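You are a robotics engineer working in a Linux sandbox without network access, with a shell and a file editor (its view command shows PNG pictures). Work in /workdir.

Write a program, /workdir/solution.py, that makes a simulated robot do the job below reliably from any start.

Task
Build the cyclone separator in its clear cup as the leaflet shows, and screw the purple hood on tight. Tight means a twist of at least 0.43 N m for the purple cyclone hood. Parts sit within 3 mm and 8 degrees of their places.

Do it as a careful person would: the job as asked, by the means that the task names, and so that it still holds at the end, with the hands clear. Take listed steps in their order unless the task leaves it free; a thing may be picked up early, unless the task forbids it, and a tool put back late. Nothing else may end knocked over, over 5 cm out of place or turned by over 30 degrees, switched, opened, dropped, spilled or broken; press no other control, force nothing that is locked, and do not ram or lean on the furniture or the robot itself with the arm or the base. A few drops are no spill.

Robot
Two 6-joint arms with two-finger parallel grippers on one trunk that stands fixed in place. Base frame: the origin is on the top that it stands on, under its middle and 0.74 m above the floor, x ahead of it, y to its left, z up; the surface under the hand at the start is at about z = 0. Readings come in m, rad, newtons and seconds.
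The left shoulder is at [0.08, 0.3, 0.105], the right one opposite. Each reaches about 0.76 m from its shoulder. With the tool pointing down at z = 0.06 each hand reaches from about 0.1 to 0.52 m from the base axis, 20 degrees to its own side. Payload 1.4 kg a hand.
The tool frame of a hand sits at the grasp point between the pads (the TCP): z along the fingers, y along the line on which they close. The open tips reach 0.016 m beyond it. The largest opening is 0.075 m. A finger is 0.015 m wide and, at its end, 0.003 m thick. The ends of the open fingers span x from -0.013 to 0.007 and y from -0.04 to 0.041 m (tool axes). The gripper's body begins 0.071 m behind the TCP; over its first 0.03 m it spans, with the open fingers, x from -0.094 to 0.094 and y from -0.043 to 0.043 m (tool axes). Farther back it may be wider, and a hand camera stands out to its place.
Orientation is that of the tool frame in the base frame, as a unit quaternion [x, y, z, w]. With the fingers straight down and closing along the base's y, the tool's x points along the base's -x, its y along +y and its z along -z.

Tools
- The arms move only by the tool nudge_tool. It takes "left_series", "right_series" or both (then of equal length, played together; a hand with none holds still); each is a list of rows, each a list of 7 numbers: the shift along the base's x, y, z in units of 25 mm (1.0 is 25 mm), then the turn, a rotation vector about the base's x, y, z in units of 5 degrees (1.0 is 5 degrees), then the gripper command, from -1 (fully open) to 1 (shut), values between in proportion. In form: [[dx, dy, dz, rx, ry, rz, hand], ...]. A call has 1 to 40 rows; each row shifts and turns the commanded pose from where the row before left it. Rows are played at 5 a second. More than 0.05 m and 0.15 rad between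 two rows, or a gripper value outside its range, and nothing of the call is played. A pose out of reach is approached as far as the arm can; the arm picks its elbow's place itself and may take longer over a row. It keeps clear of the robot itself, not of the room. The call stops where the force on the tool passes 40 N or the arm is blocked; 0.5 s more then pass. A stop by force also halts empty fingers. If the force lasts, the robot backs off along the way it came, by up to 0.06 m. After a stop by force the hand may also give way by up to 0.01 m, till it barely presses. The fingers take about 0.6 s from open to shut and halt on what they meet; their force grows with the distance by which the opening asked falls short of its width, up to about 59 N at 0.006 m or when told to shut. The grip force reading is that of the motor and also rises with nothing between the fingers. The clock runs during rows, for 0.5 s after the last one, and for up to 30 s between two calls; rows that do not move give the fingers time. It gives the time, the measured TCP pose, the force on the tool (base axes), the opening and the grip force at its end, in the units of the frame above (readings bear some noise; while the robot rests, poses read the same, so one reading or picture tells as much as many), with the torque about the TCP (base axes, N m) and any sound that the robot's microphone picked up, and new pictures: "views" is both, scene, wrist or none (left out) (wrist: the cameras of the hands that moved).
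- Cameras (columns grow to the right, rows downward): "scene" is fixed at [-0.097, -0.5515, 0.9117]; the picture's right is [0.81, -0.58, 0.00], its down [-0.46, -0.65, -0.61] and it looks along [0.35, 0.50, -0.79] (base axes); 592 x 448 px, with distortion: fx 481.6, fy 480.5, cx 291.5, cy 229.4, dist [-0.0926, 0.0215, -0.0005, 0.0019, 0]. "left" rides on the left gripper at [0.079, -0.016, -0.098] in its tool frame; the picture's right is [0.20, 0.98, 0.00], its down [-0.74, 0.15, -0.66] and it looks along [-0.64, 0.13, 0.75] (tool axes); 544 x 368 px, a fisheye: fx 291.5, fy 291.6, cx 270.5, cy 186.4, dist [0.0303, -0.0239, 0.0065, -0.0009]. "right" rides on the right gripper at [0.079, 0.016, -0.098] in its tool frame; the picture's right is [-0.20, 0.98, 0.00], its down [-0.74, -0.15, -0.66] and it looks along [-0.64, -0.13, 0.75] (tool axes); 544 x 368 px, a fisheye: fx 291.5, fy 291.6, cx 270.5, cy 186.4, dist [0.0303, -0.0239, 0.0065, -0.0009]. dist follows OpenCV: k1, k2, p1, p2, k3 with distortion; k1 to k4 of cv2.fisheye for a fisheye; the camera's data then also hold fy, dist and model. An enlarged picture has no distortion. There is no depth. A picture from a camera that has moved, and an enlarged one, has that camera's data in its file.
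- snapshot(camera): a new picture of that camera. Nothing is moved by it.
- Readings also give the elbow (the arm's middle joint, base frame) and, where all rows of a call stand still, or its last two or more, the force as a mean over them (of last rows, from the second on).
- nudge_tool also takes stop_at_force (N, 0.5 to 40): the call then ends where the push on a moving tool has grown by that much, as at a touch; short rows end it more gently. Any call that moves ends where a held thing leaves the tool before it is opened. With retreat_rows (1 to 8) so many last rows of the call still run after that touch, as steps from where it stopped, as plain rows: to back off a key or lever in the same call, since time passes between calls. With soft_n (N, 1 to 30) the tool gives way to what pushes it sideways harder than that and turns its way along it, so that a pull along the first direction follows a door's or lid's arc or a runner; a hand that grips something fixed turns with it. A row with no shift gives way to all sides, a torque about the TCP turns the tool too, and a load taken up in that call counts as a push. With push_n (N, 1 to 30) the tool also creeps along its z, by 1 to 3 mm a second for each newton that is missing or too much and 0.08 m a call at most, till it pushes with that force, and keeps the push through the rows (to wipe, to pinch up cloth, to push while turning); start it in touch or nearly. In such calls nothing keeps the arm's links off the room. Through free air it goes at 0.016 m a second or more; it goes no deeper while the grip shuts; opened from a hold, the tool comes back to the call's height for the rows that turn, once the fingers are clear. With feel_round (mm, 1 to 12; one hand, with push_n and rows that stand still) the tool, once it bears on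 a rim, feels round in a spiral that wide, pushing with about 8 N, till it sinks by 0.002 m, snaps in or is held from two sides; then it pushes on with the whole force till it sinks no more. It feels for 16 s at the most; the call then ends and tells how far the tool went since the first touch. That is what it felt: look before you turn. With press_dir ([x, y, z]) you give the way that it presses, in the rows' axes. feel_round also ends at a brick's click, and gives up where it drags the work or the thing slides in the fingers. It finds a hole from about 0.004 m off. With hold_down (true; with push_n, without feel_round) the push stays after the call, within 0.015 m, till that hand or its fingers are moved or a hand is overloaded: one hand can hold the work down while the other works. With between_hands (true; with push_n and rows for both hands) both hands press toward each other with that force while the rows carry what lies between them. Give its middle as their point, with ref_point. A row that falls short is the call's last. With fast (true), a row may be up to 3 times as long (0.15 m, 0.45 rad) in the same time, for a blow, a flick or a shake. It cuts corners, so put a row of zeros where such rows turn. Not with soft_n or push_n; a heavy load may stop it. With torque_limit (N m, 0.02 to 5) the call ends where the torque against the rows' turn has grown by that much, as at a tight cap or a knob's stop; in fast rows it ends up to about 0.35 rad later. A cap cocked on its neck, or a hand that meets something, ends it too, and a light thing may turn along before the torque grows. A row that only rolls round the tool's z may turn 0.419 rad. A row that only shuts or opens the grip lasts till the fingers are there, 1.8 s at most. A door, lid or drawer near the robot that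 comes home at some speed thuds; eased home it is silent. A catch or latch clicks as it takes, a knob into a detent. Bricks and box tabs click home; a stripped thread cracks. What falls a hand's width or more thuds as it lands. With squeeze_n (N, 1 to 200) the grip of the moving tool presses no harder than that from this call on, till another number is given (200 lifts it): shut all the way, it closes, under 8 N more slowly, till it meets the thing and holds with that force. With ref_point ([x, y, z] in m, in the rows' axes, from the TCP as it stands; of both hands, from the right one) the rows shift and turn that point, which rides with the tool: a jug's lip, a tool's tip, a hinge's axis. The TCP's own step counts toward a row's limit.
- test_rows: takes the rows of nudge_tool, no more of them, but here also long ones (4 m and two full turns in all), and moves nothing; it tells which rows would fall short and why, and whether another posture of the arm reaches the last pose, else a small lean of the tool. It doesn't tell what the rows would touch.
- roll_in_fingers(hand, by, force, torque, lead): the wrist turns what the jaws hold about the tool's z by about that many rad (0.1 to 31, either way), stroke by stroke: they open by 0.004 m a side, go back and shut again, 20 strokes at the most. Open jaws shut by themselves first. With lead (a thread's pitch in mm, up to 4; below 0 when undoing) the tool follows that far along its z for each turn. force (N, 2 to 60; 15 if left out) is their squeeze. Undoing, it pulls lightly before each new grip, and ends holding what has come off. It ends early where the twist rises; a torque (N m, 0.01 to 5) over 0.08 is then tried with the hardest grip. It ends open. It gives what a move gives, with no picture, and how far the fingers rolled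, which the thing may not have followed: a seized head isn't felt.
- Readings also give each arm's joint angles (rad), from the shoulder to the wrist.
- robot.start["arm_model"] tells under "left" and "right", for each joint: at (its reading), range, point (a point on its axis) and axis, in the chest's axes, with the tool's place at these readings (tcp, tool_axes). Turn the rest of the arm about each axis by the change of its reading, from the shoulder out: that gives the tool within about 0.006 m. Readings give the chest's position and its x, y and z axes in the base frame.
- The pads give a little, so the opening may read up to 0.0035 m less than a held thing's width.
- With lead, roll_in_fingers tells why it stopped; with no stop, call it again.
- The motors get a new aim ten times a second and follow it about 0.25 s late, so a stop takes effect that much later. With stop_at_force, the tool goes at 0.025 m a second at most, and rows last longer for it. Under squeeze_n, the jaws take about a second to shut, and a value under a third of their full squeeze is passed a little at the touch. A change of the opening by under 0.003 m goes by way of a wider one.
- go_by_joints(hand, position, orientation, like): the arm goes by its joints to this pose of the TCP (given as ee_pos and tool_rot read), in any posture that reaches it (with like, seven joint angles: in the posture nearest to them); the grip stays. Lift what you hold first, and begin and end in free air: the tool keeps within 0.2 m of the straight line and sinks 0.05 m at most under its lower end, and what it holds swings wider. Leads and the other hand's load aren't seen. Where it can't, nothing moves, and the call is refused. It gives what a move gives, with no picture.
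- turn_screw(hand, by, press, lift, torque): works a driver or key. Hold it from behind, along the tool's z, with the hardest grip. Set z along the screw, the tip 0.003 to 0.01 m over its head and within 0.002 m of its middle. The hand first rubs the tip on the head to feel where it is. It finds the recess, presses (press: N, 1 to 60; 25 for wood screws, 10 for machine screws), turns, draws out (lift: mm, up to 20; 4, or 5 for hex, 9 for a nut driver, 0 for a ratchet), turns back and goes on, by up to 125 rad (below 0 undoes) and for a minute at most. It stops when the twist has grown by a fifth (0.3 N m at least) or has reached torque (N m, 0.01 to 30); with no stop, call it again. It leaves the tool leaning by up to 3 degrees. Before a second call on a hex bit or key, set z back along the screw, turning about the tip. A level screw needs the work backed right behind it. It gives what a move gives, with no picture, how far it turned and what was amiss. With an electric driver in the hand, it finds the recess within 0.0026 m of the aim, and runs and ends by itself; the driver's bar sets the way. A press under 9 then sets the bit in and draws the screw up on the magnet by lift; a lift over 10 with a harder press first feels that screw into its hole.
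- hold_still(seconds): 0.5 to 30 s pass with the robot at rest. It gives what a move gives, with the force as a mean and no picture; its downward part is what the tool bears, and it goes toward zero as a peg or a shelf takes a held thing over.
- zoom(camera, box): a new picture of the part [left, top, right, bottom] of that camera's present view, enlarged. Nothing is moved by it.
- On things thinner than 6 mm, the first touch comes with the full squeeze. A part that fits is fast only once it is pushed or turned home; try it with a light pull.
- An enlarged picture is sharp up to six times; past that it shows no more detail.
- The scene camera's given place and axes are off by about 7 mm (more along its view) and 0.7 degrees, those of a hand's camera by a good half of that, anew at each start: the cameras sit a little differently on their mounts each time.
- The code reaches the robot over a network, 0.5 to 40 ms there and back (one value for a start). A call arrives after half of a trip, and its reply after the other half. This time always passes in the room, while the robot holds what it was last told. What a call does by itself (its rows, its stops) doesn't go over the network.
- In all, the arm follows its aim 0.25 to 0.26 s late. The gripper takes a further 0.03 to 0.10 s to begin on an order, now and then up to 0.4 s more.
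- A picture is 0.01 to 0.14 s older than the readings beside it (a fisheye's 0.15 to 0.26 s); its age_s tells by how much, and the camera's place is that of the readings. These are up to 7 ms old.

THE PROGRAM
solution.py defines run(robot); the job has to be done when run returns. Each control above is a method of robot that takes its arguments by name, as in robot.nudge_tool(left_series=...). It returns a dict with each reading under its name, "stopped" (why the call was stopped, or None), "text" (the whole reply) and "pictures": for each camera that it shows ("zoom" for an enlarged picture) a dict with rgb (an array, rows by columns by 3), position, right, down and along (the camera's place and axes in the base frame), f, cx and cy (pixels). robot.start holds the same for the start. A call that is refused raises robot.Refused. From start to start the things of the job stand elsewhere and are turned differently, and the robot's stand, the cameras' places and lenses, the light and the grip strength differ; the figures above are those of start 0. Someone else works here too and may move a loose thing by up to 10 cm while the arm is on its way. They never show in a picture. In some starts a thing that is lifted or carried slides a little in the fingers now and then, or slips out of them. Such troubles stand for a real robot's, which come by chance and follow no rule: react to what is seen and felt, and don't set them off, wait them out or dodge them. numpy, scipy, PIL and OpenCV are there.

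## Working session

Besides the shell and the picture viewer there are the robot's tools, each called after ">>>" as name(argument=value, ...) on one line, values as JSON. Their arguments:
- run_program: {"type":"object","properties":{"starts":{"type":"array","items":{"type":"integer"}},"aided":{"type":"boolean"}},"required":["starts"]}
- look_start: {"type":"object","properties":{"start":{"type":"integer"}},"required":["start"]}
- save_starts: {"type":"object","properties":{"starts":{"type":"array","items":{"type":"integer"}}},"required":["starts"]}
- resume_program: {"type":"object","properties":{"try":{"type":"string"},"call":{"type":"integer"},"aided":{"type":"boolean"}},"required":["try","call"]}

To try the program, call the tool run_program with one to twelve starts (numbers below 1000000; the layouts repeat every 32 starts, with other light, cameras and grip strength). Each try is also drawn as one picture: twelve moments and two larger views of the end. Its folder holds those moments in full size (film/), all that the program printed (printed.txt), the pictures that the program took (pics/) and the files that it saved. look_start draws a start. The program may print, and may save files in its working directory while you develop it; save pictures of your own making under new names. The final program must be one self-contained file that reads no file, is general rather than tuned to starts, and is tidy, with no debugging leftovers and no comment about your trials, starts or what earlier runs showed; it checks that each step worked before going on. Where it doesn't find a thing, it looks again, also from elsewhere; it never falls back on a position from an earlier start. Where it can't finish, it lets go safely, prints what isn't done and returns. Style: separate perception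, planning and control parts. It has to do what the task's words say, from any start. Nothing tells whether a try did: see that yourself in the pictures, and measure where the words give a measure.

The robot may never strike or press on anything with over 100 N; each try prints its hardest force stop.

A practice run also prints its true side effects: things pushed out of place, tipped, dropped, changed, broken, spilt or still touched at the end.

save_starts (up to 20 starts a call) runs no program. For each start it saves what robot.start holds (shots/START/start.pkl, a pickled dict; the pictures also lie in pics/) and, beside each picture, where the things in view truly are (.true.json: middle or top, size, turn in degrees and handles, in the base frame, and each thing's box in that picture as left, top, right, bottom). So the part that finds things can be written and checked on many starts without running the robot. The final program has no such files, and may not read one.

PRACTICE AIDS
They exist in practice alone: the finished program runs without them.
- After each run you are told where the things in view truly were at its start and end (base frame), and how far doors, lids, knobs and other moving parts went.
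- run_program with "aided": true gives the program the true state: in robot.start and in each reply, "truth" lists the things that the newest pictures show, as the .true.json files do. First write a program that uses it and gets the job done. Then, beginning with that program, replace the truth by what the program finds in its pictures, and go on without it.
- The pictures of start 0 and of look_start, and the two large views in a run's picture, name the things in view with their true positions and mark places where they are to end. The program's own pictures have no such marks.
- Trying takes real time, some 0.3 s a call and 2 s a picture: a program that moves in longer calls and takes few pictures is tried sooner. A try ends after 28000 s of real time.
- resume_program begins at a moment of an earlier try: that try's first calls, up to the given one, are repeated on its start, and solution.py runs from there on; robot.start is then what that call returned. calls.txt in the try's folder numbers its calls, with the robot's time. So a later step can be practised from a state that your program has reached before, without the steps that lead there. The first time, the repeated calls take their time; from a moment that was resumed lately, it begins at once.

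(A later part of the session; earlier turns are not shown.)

```bash
cd /workdir; ls -la . src dev runs shots | head -120; wc -l src/*.py dev/*.py
```

```text
.:
total 72
drwxr-xr-x  8 agent agent  4096 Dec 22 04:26 .
drwxr-xr-x 22 root  root   4096 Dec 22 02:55 ..
drwxr-xr-x  2 agent agent  4096 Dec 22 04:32 dev
-rw-r--r--  1 agent agent   288 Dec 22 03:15 dump.py
-rw-r--r--  1 agent agent   103 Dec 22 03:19 mk.sh
-rw-r--r--  1 agent agent   442 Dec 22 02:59 mont.py
drwxr-xr-x  2 agent agent  4096 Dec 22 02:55 pics
drwxr-xr-x 21 agent agent  4096 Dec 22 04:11 runs
drwxr-xr-x 18 agent agent  4096 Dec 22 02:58 shots
-rw-r--r--  1 agent agent 22751 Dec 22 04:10 solution.py
drwxr-xr-x  2 agent agent  4096 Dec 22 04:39 src
drwxr-xr-x  3 agent agent  4096 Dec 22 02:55 start0

dev:
total 124
drwxr-xr-x 2 agent agent 4096 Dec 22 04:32 .
drwxr-xr-x 8 agent agent 4096 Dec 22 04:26 ..
-rw-r--r-- 1 agent agent 1591 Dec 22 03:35 base.py
-rw-r--r-- 1 agent agent  362 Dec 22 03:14 cal0.py
-rw-r--r-- 1 agent agent 1852 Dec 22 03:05 cam.py
-rw-r--r-- 1 agent agent 1112 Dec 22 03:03 e1.py
-rw-r--r-- 1 agent agent 1283 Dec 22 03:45 e10.py
-rw-r--r-- 1 agent agent 1104 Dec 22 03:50 e11.py
-rw-r--r-- 1 agent agent 2037 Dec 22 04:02 e12.py
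-rw-r--r-- 1 agent agent 3063 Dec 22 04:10 e13.py
-rw-r--r-- 1 agent agent 1337 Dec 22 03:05 e2.py
-rw-r--r-- 1 agent agent 2014 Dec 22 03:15 e3.py
-rw-r--r-- 1 agent agent  557 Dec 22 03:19 e4.py
-rw-r--r-- 1 agent agent 1044 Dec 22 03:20 e5.py
-rw-r--r-- 1 agent agent  477 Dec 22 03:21 e6.py
-rw-r--r-- 1 agent agent 1250 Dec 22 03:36 e7.py
-rw-r--r-- 1 agent agent  328 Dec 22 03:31 e8.py
-rw-r--r-- 1 agent agent 1407 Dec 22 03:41 e9.py
-rw-r--r-- 1 agent agent 6710 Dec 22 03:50 exp_lib2.py
-rw-r--r-- 1 agent agent 2326 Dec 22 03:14 explore_lib.py
-rw-r--r-- 1 agent agent 8334 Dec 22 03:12 geo.py
-rw-r--r-- 1 agent agent 1717 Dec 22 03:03 kin.py
-rw-r--r-- 1 agent agent 1515 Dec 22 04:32 lib.py
-rw-r--r-- 1 agent agent  713 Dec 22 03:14 model0.py
-rw-r--r-- 1 agent agent 4894 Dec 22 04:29 plantest.py
-rw-r--r-- 1 agent agent 2727 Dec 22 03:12 shapes0.py
-rw-r--r-- 1 agent agent 1073 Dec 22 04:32 truthlib.py

runs:
total 84
drwxr-xr-x 21 agent agent 4096 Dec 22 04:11 .
drwxr-xr-x  8 agent agent 4096 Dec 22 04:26 ..
drwxr-xr-x  4 agent agent 4096 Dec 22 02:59 002_start0
drwxr-xr-x  3 agent agent 4096 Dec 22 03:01 003_start4
drwxr-xr-x  4 agent agent 4096 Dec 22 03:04 004_start0
drwxr-xr-x  4 agent agent 4096 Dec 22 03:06 005_start0
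drwxr-xr-x  4 agent agent 4096 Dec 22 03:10 006_start0
drwxr-xr-x  4 agent agent 4096 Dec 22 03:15 007_start0
drwxr-xr-x  4 agent agent 4096 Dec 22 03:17 008_start0
drwxr-xr-x  4 agent agent 4096 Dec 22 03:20 009_start0
drwxr-xr-x  4 agent agent 4096 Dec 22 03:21 010_start0
drwxr-xr-x  4 agent agent 4096 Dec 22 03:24 011_start0
drwxr-xr-x  4 agent agent 4096 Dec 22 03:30 012_start0
drwxr-xr-x  4 agent agent 4096 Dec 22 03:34 013_start0
drwxr-xr-x  4 agent agent 4096 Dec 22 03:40 014_start0
drwxr-xr-x  4 agent agent 4096 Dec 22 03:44 015_start0
drwxr-xr-x  4 agent agent 4096 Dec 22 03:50 016_start0
drwxr-xr-x  4 agent agent 4096 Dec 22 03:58 017_start0
drwxr-xr-x  4 agent agent 4096 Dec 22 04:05 018_start0
drwxr-xr-x  4 agent agent 4096 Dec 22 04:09 019_start0
drwxr-xr-x  4 agent agent 4096 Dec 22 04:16 020_start0

shots:
total 72
drwxr-xr-x 18 agent agent 4096 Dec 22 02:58 .
drwxr-xr-x  8 agent agent 4096 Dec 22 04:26 ..
drwxr-xr-x  3 agent agent 4096 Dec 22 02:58 0
drwxr-xr-x  3 agent agent 4096 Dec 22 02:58 1
drwxr-xr-x  3 agent agent 4096 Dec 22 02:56 10
drwxr-xr-x  3 agent agent 4096 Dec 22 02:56 11
drwxr-xr-x  3 agent agent 4096 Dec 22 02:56 12
drwxr-xr-x  3 agent agent 4096 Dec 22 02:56 13
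drwxr-xr-x  3 agent agent 4096 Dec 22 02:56 14
drwxr-xr-x  3 agent agent 4096 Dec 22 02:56 15
drwxr-xr-x  3 agent agent 4096 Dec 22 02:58 2
drwxr-xr-x  3 agent agent 4096 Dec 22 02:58 3
drwxr-xr-x  3 agent agent 4096 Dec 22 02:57 4
drwxr-xr-x  3 agent agent 4096 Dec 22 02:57 5
drwxr-xr-x  3 agent agent 4096 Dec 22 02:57 6
drwxr-xr-x  3 agent agent 4096 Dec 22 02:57 7
drwxr-xr-x  3 agent agent 4096 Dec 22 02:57 8
drwxr-xr-x  3 agent agent 4096 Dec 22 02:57 9

src:
total 76
drwxr-xr-x 2 agent agent  4096 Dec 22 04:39 .
drwxr-xr-x 8 agent agent  4096 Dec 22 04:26 ..
-rw-r--r-- 1 agent agent  7143 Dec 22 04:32 a_geometry.py
-rw-r--r-- 1 agent agent 14475 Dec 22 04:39 b_shapes.py
-rw-r--r-- 1 agent agent 15155 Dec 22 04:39 c1_views.py
-rw-r--r-- 1 agent agent 10903 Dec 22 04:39 c2_finding.py
-rw-r--r-- 1 agent agent 13776 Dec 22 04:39 d_planning.py
   209 src/a_geometry.py
   308 src/b_shapes.py
   305 src/c1_views.py
   231 src/c2_finding.py
   310 src/d_planning.py
    20 dev/base.py
     1 dev/cal0.py
    36 dev/cam.py
    20 dev/e1.py
    21 dev/e10.py
    19 dev/e11.py
    30 dev/e12.py
    42 dev/e13.py
    29 dev/e2.py
    39 dev/e3.py
    10 dev/e4.py
    15 dev/e5.py
     8 dev/e6.py
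    19 dev/e7.py
     6 dev/e8.py
    20 dev/e9.py
   102 dev/exp_lib2.py
    38 dev/explore_lib.py
   147 dev/geo.py
    33 dev/kin.py
    22 dev/lib.py
    11 dev/model0.py
    70 dev/plantest.py
    37 dev/shapes0.py
    23 dev/truthlib.py
  2181 total
```

```bash
cd /workdir; cat src/a_geometry.py; cat src/b_shapes.py
```

```text
"""Builds the cyclone separator in its cup and screws the hood on.

The file has five parts: geometry (poses, kinematics, the parts' shapes),
perception (finding things in pictures, calibrating the arms), planning
(grasps and collision-free paths), control (moves, grips, screwing) and the
job that ties them together. Units are metres and radians; poses are 4x4
matrices in the base frame, and most helpers also take stacks of them.
"""
import itertools
from dataclasses import dataclass, field
from functools import cached_property

import cv2
import numpy as np
from scipy.optimize import linear_sum_assignment
from scipy.spatial.transform import Rotation

MM = 0.001
DEG = np.pi / 180


class Trouble(Exception):
    """A step did not work; it may be tried again."""


# =============================================================================
# Geometry: poses
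# =============================================================================

def shift(x=0.0, y=0.0, z=0.0):
    x, y, z = np.broadcast_arrays(x, y, z)
    pose = np.zeros(x.shape + (4, 4)) + np.eye(4)
    pose[..., 0, 3], pose[..., 1, 3], pose[..., 2, 3] = x, y, z
    return pose


def turn(axis, angle):
    i, j = (axis + 1) % 3, (axis + 2) % 3
    pose = np.zeros(np.shape(angle) + (4, 4)) + np.eye(4)
    pose[..., i, i] = pose[..., j, j] = np.cos(angle)
    pose[..., j, i] = np.sin(angle)
    pose[..., i, j] = -np.sin(angle)
    return pose


def rx(angle):
    return turn(0, angle)


def ry(angle):
    return turn(1, angle)


def rz(angle):
    return turn(2, angle)


inv = np.linalg.inv
norm = np.linalg.norm


def place(pose):
    return pose[..., :3, 3]


def apply(pose, points):
    """The points (n x 3) carried by each pose."""
    return points @ pose[..., :3, :3].swapaxes(-1, -2) + pose[..., None, :3, 3]


def frame(axes, origin):
    """The pose with these three axes (made square) and this origin."""
    u, _, vt = np.linalg.svd(np.array(axes, float).T)
    pose = shift(*origin)
    pose[:3, :3] = u @ vt
    return pose


def twist(step, centre):
    """Shift by step[:3] and turn by the rotation vector step[3:] about centre."""
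    step = np.asarray(step, float)
    rotation = Rotation.from_rotvec(step[..., 3:].reshape(-1, 3)).as_matrix()
    pose = np.zeros(step.shape[:-1] + (4, 4)) + np.eye(4)
    pose[..., :3, :3] = rotation.reshape(step.shape[:-1] + (3, 3))
    pose[..., :3, 3] = centre + step[..., :3] - pose[..., :3, :3] @ centre
    return pose


def gap(to, start):
    """The shift and rotation vector that lead from one pose to another."""
    rotation = to[..., :3, :3] @ start[..., :3, :3].swapaxes(-1, -2)
    vector = Rotation.from_matrix(rotation.reshape(-1, 3, 3)).as_rotvec()
    return np.concatenate([place(to) - place(start),
                           vector.reshape(rotation.shape[:-1])], -1)


def line(start, end, count=8):
    """Poses evenly spaced on the straight way, both ends included."""
    steps = np.linspace(0, 1, count)[:, None] * gap(end, start)
    return twist(steps, place(start)) @ start


def tilt(pose):
    return np.arccos(np.clip(pose[..., 2, 2], -1, 1))


def heading(pose):
    return np.arctan2(pose[1, 0] - pose[0, 1], pose[0, 0] + pose[1, 1])


def wrap(angle, period=2 * np.pi):
    return (angle + period / 2) % period - period / 2


def grid(*axes):
    """All combinations of the values, as one flat array for each axis."""
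    return [values.ravel() for values in np.meshgrid(*axes, indexing="ij")]


def span(limit, step):
    count = round(limit / step)
    return np.arange(-count, count + 1) * step


# =============================================================================
# Geometry: the arms
# =============================================================================

SIDE = {"left": 1.0, "right": -1.0}
BASE = np.array([0.06, 0.30, 0.105])
SHOULDER, UPPER_ARM, FOREARM, WRIST, CRANK = 0.02, 0.264, 0.2523, 0.074, 0.2402
FLANGE_TO_TCP = shift(0.044, 0, 0.1663)
JOINT_LOW = np.array([-2.58, -1.535, 0.035, -1.5359, 0.035, -2.059])
JOINT_HIGH = np.array([3.019, 2.059, 3.054, 1.5359, 3.1067, 2.059])
FULL_OPENING = 0.075
DOWN = np.diag([-1.0, 1.0, -1.0, 1.0])


def pointing(yaw, pitch, roll=0.0):
    """The tool facing along yaw, its fingers pitched outward from straight down."""
    return rz(yaw) @ ry(-pitch) @ rx(roll) @ DOWN


def link_poses(side, joints):
    """Poses of the upper arm, the forearm, the wrist link and the tool."""
    q = np.moveaxis(joints, -1, 0)
    upper = shift(*BASE * (1, side, 1)) @ rz(-side * q[0]) @ shift(SHOULDER) @ ry(q[1])
    fore = upper @ shift(z=UPPER_ARM) @ ry(q[2] - CRANK)
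    wrist = fore @ shift(z=FOREARM) @ ry(q[3] + CRANK)
    flange = wrist @ shift(z=WRIST) @ rx(-side * (q[4] - np.pi / 2)) @ rz(-side * q[5])
    return upper, fore, wrist, flange @ FLANGE_TO_TCP


def forward(side, joints):
    return link_poses(side, joints)[3]


def backward(side, tool):
    """The joint angles for tool poses; NaN where they are too far away."""
    x, y, z = np.moveaxis(place(tool @ inv(FLANGE_TO_TCP)) - BASE * (1, side, 1), -1, 0)
    azimuth = np.arctan2(y, x)
    local = rz(-azimuth) @ tool
    sway = -np.arcsin(np.clip(local[..., 1, 2], -1, 1))
    slope = np.arctan2(local[..., 0, 2], local[..., 2, 2]) % (2 * np.pi)
    rest = rx(-sway) @ ry(-slope) @ local
    roll = np.arctan2(rest[..., 1, 0], rest[..., 0, 0])
    out = np.hypot(x, y) - SHOULDER - WRIST * np.sin(slope)
    up = z - WRIST * np.cos(slope)
    cosine = (out ** 2 + up ** 2 - UPPER_ARM ** 2 - FOREARM ** 2) / (2 * UPPER_ARM * FOREARM)
    bend = np.arccos(np.where(np.abs(cosine) < 1, cosine, np.nan))
    lean = np.arctan2(out, up) - np.arctan2(FOREARM * np.sin(bend),
                                            UPPER_ARM + FOREARM * np.cos(bend))
    return np.stack([-side * azimuth, lean, bend + CRANK, slope - lean - bend - CRANK,
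                     np.pi / 2 - side * sway, -side * roll], -1)


def joint_room(joints):
    """The least distance to a joint limit; negative where there is no solution."""
    room = np.minimum(joints - JOINT_LOW, JOINT_HIGH - joints).min(-1)
    return np.nan_to_num(room, nan=-1.0)


class ArmModel:
    """Where the tool and the hand camera truly are for given joint readings.

    The 18 errors are six joint offsets, a twist of the arm's base and a twist
    of the camera on its mount.
    """

    def __init__(self, side, mount, errors=np.zeros(18)):
        self.side, self.nominal_mount, self.errors = side, mount, errors
        self.foot = BASE * (1, side, 0)
        self.base = twist(errors[6:12], self.foot)
        self.mount = twist(errors[12:], place(mount)) @ mount

    def changed(self, step):
        return ArmModel(self.side, self.nominal_mount, self.errors + step)

    def links(self, joints):
        return [self.base @ pose for pose in link_poses(self.side, joints + self.errors[:6])]

    def tool(self, joints):
        return self.base @ forward(self.side, joints + self.errors[:6])

    def camera(self, joints):
        return self.tool(joints) @ self.mount

    def solve(self, tool):
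        return backward(self.side, inv(self.base) @ tool) - self.errors[:6]


# =============================================================================
# Geometry: the things (sizes in millimetres, z up from each thing's foot)
# =============================================================================

SMOOTH = 0


def circle(radius, count, z=0.0):
    angle = np.arange(count) * 2 * np.pi / count
    return np.c_[radius * np.cos(angle), radius * np.sin(angle), np.full(count, z)]


def dabs(*rings):
    """Points on level circles (r, z) that show a thing's colour from any side."""
    return np.vstack([circle(r, 8, z) for r, z in rings]) * MM


def six(radius, size, z):
    return [(x, y, z, size) for x, y, _ in circle(radius, 6)]


def box_edges(box):
    corners = list(itertools.product(*box))
    return [(a, b) for a, b in itertools.combinations(corners, 2)
            if np.count_nonzero(np.subtract(a, b)) == 1 and b[2] == box[2][1]]


def outside(*beyond):
    """Distance to a block, from how far a point lies beyond each pair of its faces."""
    return (np.sqrt(sum(np.maximum(b, 0) ** 2 for b in beyond))
            + np.minimum(np.max(beyond, 0), 0))


class Shape:
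    """A turned profile and boxes, with the edges that a camera sees on them.

    profile: (r, z) points up the outside and down the inside; a third value
    marks one without a visible crease. holes, rings: level circles (x, y, z, r),
    those of holes going right through. For collision checks only: bands (inner r,
    outer r, low z, high z) that enclose the profile, and blocks (further boxes).
    """

    def __init__(self, profile=(), holes=(), rings=(), boxes=(), lines=(), bands=(), blocks=()):
        def metres(values, *shape):
            return np.array(values, float).reshape(-1, *shape) * MM

        creases = [(0, 0, p[1], p[0]) for p in profile if p[0] and len(p) == 2]
        self.profile = metres([p[:2] for p in profile], 2)
        self.holes = metres(holes, 4)
        self.rings = metres([*rings, *holes, *creases], 4)
        self.boxes = metres(boxes, 3, 2)
        self.lines = metres([*lines, *(e for box in boxes for e in box_edges(box))], 2, 3)
        self.bands = metres(bands, 4)
        self.blocks = metres([*boxes, *blocks], 3, 2)
        self.hull = np.vstack(
            [circle(r * part, int(r * part / 0.002) + 1, z) for _, r, low, high in self.bands
             for part, z in ((1, low), (0.7, low), (0.35, low), (1, high))]
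            + [list(itertools.product(*box)) for box in self.blocks])
        self.middle = (self.hull.min(0) + self.hull.max(0)) / 2
        self.size = norm(self.hull - self.middle, axis=1).max()
        self.radius = self.bands[:, 1].max(initial=0)

    def distance(self, points):
        x, y, z = points.T
        r = np.hypot(x, y)
        return np.min(
            [outside(np.maximum(r - outer, inner - r if inner else -1),
                     np.maximum(low - z, z - high)) for inner, outer, low, high in self.bands]
            + [outside(*np.maximum(box[:, 0] - points, points - box[:, 1]).T)
               for box in self.blocks], 0)

    def outline(self, eye):
        """The straight sides of the profile as seen from the eye."""
        sides = []
        for (r0, z0), (r1, z1) in zip(self.profile, self.profile[1:]):
            if z1 - z0 > 0.0035:
                cosine = (r0 + (r1 - r0) * (eye[2] - z0) / (z1 - z0)) / (norm(eye[:2]) + 1e-9)
                if abs(cosine) < 0.95:
                    for angle in np.arctan2(eye[1], eye[0]) + np.arccos(cosine) * np.r_[1, -1]:
                        c, s = np.cos(angle), np.sin(angle)
                        sides.append(np.array([[r0 * c, r0 * s, z0], [r1 * c, r1 * s, z1]]))
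        return sides

    def edges(self, eye, step):
        """Points along all edges, and the edges' directions there."""
        points, directions = [], []
        for x, y, z, r in self.rings:
            unit = circle(1, max(10, int(2 * np.pi * r / step)))
            points.append(unit * r + (x, y, z))
            directions.append(np.cross((0, 0, 1), unit))
        for a, b in [*self.lines, *self.outline(eye)]:
            count = max(1, int(norm(b - a) / step))
            points.append(a + (b - a) * (np.arange(count)[:, None] + 0.5) / count)
            directions.append(np.tile((b - a) / norm(b - a), (count, 1)))
        return np.vstack(points), np.vstack(directions)

    def hides(self, points, eye):
        """Which points this shape hides from the eye."""
        rays = eye - points
        far = norm(rays, axis=1)
        rays = rays / far[:, None]
        rays[np.abs(rays) < 1e-9] = 1e-9
        hidden = np.zeros(len(points), bool)
        skin = 0.05 * MM

        def between(t):
            return (t > 0.4 * MM) & (t < far)

        for (r0, z0), (r1, z1) in zip(self.profile, self.profile[1:]):
            if z0 == z1:
                t = (z0 - points[:, 2]) / rays[:, 2]
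                hit = points[:, :2] + t[:, None] * rays[:, :2]
                r = norm(hit, axis=1)
                solid = (norm(hit[:, None] - self.holes[:, :2], axis=2) > self.holes[:, 3]).all(1)
                hidden |= between(t) & solid & ((r - r0) * (r - r1) <= 0)
                continue
            slope = (r1 - r0) / (z1 - z0)
            r = r0 + slope * (points[:, 2] - z0) - skin * np.sign(z1 - z0)
            a = (rays[:, :2] ** 2).sum(1) - (slope * rays[:, 2]) ** 2
            b = (points[:, :2] * rays[:, :2]).sum(1) - r * slope * rays[:, 2]
            square = b * b - a * ((points[:, :2] ** 2).sum(1) - r * r)
            for root in np.sqrt(np.maximum(square, 0)) * np.c_[[1, -1]]:
                t = (root - b) / a
                z = points[:, 2] + t * rays[:, 2]
                hidden |= (square > 0) & between(t) & ((z - z0) * (z - z1) <= 0)
        for box in self.boxes:
            t = (box.T[:, None] + skin * np.r_[1, -1][:, None, None] - points) / rays
            enter, leave = t.min(0).max(1), t.max(0).min(1)
            hidden |= (leave > np.maximum(enter, 0.4 * MM)) & (enter < far)
        return hidden


@dataclass(frozen=True, eq=False)
class Kind:
    """A kind of thing; for a part also how it is gripped and where it goes (mm)."""
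    name: str
    shape: Shape
    colour: str = ""
    dabs: np.ndarray = None
    period: float = 0.0     # the turn after which it looks the same; 0 if round
    tips: float = 0.0       # height of the fingertips on it
    width: float = 0.0      # what the fingers read when they hold it
    aside: float = 0.0      # distance of a pinched wall from its axis
    squeeze: float = 200.0  # newtons
    seat: float = 0.0       # height of its foot when it is built in
    entry: float = 0.0      # height of its foot when it first has to fit closely
    clear: float = 0.0      # height of its foot for passing over the assembly
    lying: tuple = ()       # tilt (degrees) and height of its foot when on its side


TUBE = Kind(
    "grey dust tube",
    Shape([(20.5, 0, SMOOTH), (25.5, 0), (25.5, 47), (23.3, 47, SMOOTH), (23.3, 67), (20.5, 67),
           (20.5, 0, SMOOTH)], bands=[(0, 25.5, 0, 67)]),
    "grey", dabs((17, 14), (17, 32), (17, 52)),
    tips=49, width=45, seat=14, entry=34, clear=104, lying=(90, 25.5))
SKIRT = Kind(
    "orange dust skirt",
    Shape([(50, 0), (50, 2, SMOOTH), (27.5, 17), (27.5, 28), (24.5, 28), (24.5, 17),
           (50, 0, SMOOTH)], bands=[(0, 50, 0, 6), (0, 42, 6, 13), (0, 30, 13, 28)]),
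    "orange", dabs((44, 6), (34, 12)),
    tips=18, width=52.7, seat=45, entry=66, clear=104)
SHROUD = Kind(
    "mesh shroud",
    Shape([(49, 0), (52, 0), (52, 28, SMOOTH), (60.5, 28), (60.5, 32), (57, 32, SMOOTH), (57, 50),
           (53.5, 50), (53.5, 32, SMOOTH), (49, 32), (49, 0, SMOOTH)],
          bands=[(48, 60.5, 0, 32), (53.5, 57, 32, 50)]),
    "black", dabs((52, 14), (56, 30), (55, 42)),
    tips=37, width=3, aside=55, seat=59, entry=66, clear=104)
DECK = Kind(
    "white cone deck",
    Shape([(0, 0), (52, 0), (52, 4), (8, 4), (8, 20), (0, 20)], holes=six(35, 10, 4),
          bands=[(0, 52, 0, 4), (0, 8, 4, 20)]),
    "white", dabs((48, 4), (18, 4)),
    period=60 * DEG, tips=7.5, width=14.5, seat=92, entry=109, clear=124)
CONE = Kind(
    "yellow cyclone cone",
    Shape([(0, 0), (4.5, 0), (9.5, 27, SMOOTH), (11.7, 27), (11.7, 54), (9.5, 54),
           (9.5, 27, SMOOTH), (0, 27)], bands=[(0, 9, 0, 27), (0, 11.7, 27, 54)]),
    "yellow", dabs((3, 16), (6, 31), (6, 44)),
    tips=41, width=22.3, squeeze=15, seat=69, entry=96, clear=138, lying=(77, 4.4))
DISC = Kind(
    "blue vortex disc",
    Shape([(0, 10), (50, 10), (50, 14), (11, 14), (11, 36), (0, 36)], holes=six(35, 4, 14),
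          bands=[(0, 50, 0, 14), (0, 11, 14, 36)]),
    "blue", dabs((44, 13), (22, 14)),
    period=60 * DEG, tips=19, width=20.4, seat=113, entry=123, clear=138)
CARTRIDGE = Kind(
    "small pleated cartridge",
    Shape([(11.5, 0, SMOOTH), (27, 0), (27, 30), (11.5, 30), (11.5, 0, SMOOTH)],
          bands=[(0, 27, 0, 30)]),
    "charcoal", dabs((20, 8), (20, 26)),
    tips=12, width=52.9, seat=127, entry=149, clear=164, lying=(90, 27))
HOOD = Kind(
    "purple cyclone hood",
    Shape([(0, 0), (65, 0), (65, 10, SMOOTH), (63.5, 10), (63.5, 52), (28, 82, SMOOTH), (20, 82),
           (20, 106), (14, 106), (14, 82, SMOOTH), (0, 82)],
          bands=[(0, 65, 0, 58), (0, 54, 58, 70), (0, 40, 70, 82), (0, 21, 82, 106)]),
    "purple", dabs((52, 25), (48, 55)),
    tips=85, width=40.1, seat=85.5, entry=109, clear=174)
BUILD_ORDER = [TUBE, SKIRT, SHROUD, DECK] + 6 * [CONE] + [DISC, CARTRIDGE, HOOD]
HOLE_CIRCLE = 35 * MM

JIG = Kind(
    "jig with the clear cup",
    Shape([(0, 9), (61, 9), (61, 19), (0, 19)],
          rings=[(x, y, 9.5, 4) for x in (-68, 92) for y in (-68, 68)],
          boxes=[((-78, 102), (-78, 78), (0, 9)), ((-74, -62), (-15, 15), (9, 25)),
                 ((-15, 15), (62, 74), (9, 25)), ((-15, 15), (-74, -62), (9, 25)),
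                 ((64, 92), (9, 21), (9, 25)), ((64, 92), (-21, -9), (9, 25)),
                 ((95, 102), (-15, 15), (9, 25))],
          bands=[(57, 62, 9, 89), (0, 57, 9, 19)], blocks=[((62, 93), (-9, 9), (15, 80))]),
    "wood", np.c_[tuple(grid((-66, -45, 45, 66), (-66, -52, 52, 66), [9]))] * MM, period=2 * np.pi)
STAND_HOLES = [(x, y, 40, 10) for x in (-25, 25) for y in (-50, 0, 50)]
STAND = Kind("cone stand", Shape(rings=STAND_HOLES, boxes=[((-50, 50), (-75, 75), (0, 40))]),
             "wood", dabs((42, 15), (42, 38), (8, 40)), period=np.pi)
SHEET = [(3, -210, 0), (3, 210, 0), (152, 210, 265), (152, -210, 265)]
LEAFLET = Kind(
    "leaflet",
    Shape(lines=list(zip(SHEET, SHEET[1:] + SHEET[:1])),
          blocks=[((z * 150 / 265, 195), (-210, 210), (z, z + 22)) for z in range(0, 265, 22)]),
    "white", np.array([(3 + z * 0.56, y, z) for y in range(-200, 201, 50) for z in (8, 130, 258)]) * MM,
    period=2 * np.pi)
MAST = Kind("camera mast", Shape(bands=[(0, 52, 0, 45), (0, 35, 45, 90), (0, 15, 90, 200)]))
MAST_COVERS = [np.array(balls) * MM for balls in (
    [(0, 0, 25, 52)], [(0, 0, 60, 28), (-160, 0, 540, 28)], [(-110, 0, 650, 95)])]
ARM_FOOT = Kind("foot of an arm", Shape(blocks=[((-38, 38), (-100, 100), (0, 20))],
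                                        bands=[(0, 48, 0, 140)]))
NEXT_BENCH = Kind("neighbouring workplace", Shape(blocks=[
    ((-200, 500), sorted((side * 465, side * 1200)), (0, 65)) for side in (-1, 1)] + [
    ((170, 500), sorted((side * 620, side * 1200)), (0, 280)) for side in (-1, 1)]))

FINGER_ROWS = [(12.5, 2.5, (2, -6)), (6, 3, (1.5, -6, -14)), (-2, 3.5, (1, -10, -23)),
               (-13, 4.5, (0, -12, -24, -36)), (-28, 8, (-3, -22, -41, -60)),
               (-48, 13, (-10, -33, -56, -79))]
FINGER_EDGES = [((4.8, 40.8, 13.7), (4.3, 45.7, -12.3)), ((4.3, 45.7, -12.3), (3.2, 62.1, -48.9)),
                ((4.7, 37.7, 14.1), (-6.5, 37.1, 12.0)), ((-6.5, 37.1, 12.0), (-56.9, 41.4, -27.2))]
OPEN_FINGERS = Kind("open fingers", Shape(
    lines=np.vstack([FINGER_EDGES, np.multiply(FINGER_EDGES, (1, -1, 1))]),
    blocks=[((-57, 5), (-62, 62), (-49, 15))]))
PAD = np.array([-2, 0, 10]) * MM


def finger_balls(opening):
    """Balls (x, y, z, r) in the tool frame that fill the two fingers."""
    return np.array([(x, side * (opening / MM / 2 + r), z, r) for side in (-1, 1)
                     for z, r, places in FINGER_ROWS for x in places]) * MM


def hand_balls(side):
    """Balls in the tool frame that fill the gripper's body (12) and its camera (3)."""
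    rails = [(x, y, -76, 18) for x in (-12, -44, -78) for y in (-42, 0, 42)]
    motor = [(-44, 0, z, 36) for z in (-110, -140, -170)]
    camera = [(15, -8 * side, -120, 16), (50, -12 * side, -120, 16), (87, -18 * side, -107, 27)]
    return np.array(rails + motor + camera) * MM


def along_z(radius, start, end, x=0.0):
    return np.array([(x, 0, z, radius) for z in np.linspace(start, end, 7)]) * MM


LINK_BALLS = [along_z(40, 45, 264), along_z(42, 0, 252, -12),
              np.array([(0, 0, 0, 42), (0, 0, 40, 40), (0, 0, 74, 40), (-48, 0, 74, 36)]) * MM]


def moved_balls(pose, balls):
    centres = apply(pose, balls[:, :3])
    return np.concatenate([centres, np.broadcast_to(balls[:, 3:], centres[..., :1].shape)], -1)


def arm_balls(model, joints):
    """Balls in the base frame that fill a whole arm, but for its fingers."""
    parts = zip(model.links(joints), LINK_BALLS + [hand_balls(model.side)])
    return np.concatenate([moved_balls(pose, balls) for pose, balls in parts], -2)


def arm_covers(model, joints, opening, margin):
    """Groups of balls whose hulls cover an arm in a picture; the last is its camera."""
    *links, tool = model.links(joints)
    groups = [moved_balls(pose, balls) for pose, balls in zip(links, LINK_BALLS)]
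    groups.append(moved_balls(model.base @ shift(*model.foot), along_z(48, 20, 100)))
    for finger in np.split(finger_balls(opening), 2):
        groups += [moved_balls(tool, part) for part in (finger[:12], finger[8:])]
    groups += np.split(moved_balls(tool, hand_balls(model.side)), [12])
    return [balls + (0, 0, 0, margin) for balls in groups]


@dataclass(eq=False)
class Thing:
    kind: Kind
    pose: np.ndarray
    fixed: bool = False

    @property
    def middle(self):
        return apply(self.pose, self.kind.shape.middle[None])[0]

    @property
    def hull(self):
        return apply(self.pose, self.kind.shape.hull)

    def distance(self, points):
        return self.kind.shape.distance(apply(inv(self.pose), points))

    def at(self, pose):
        return Thing(self.kind, pose, self.fixed)
```

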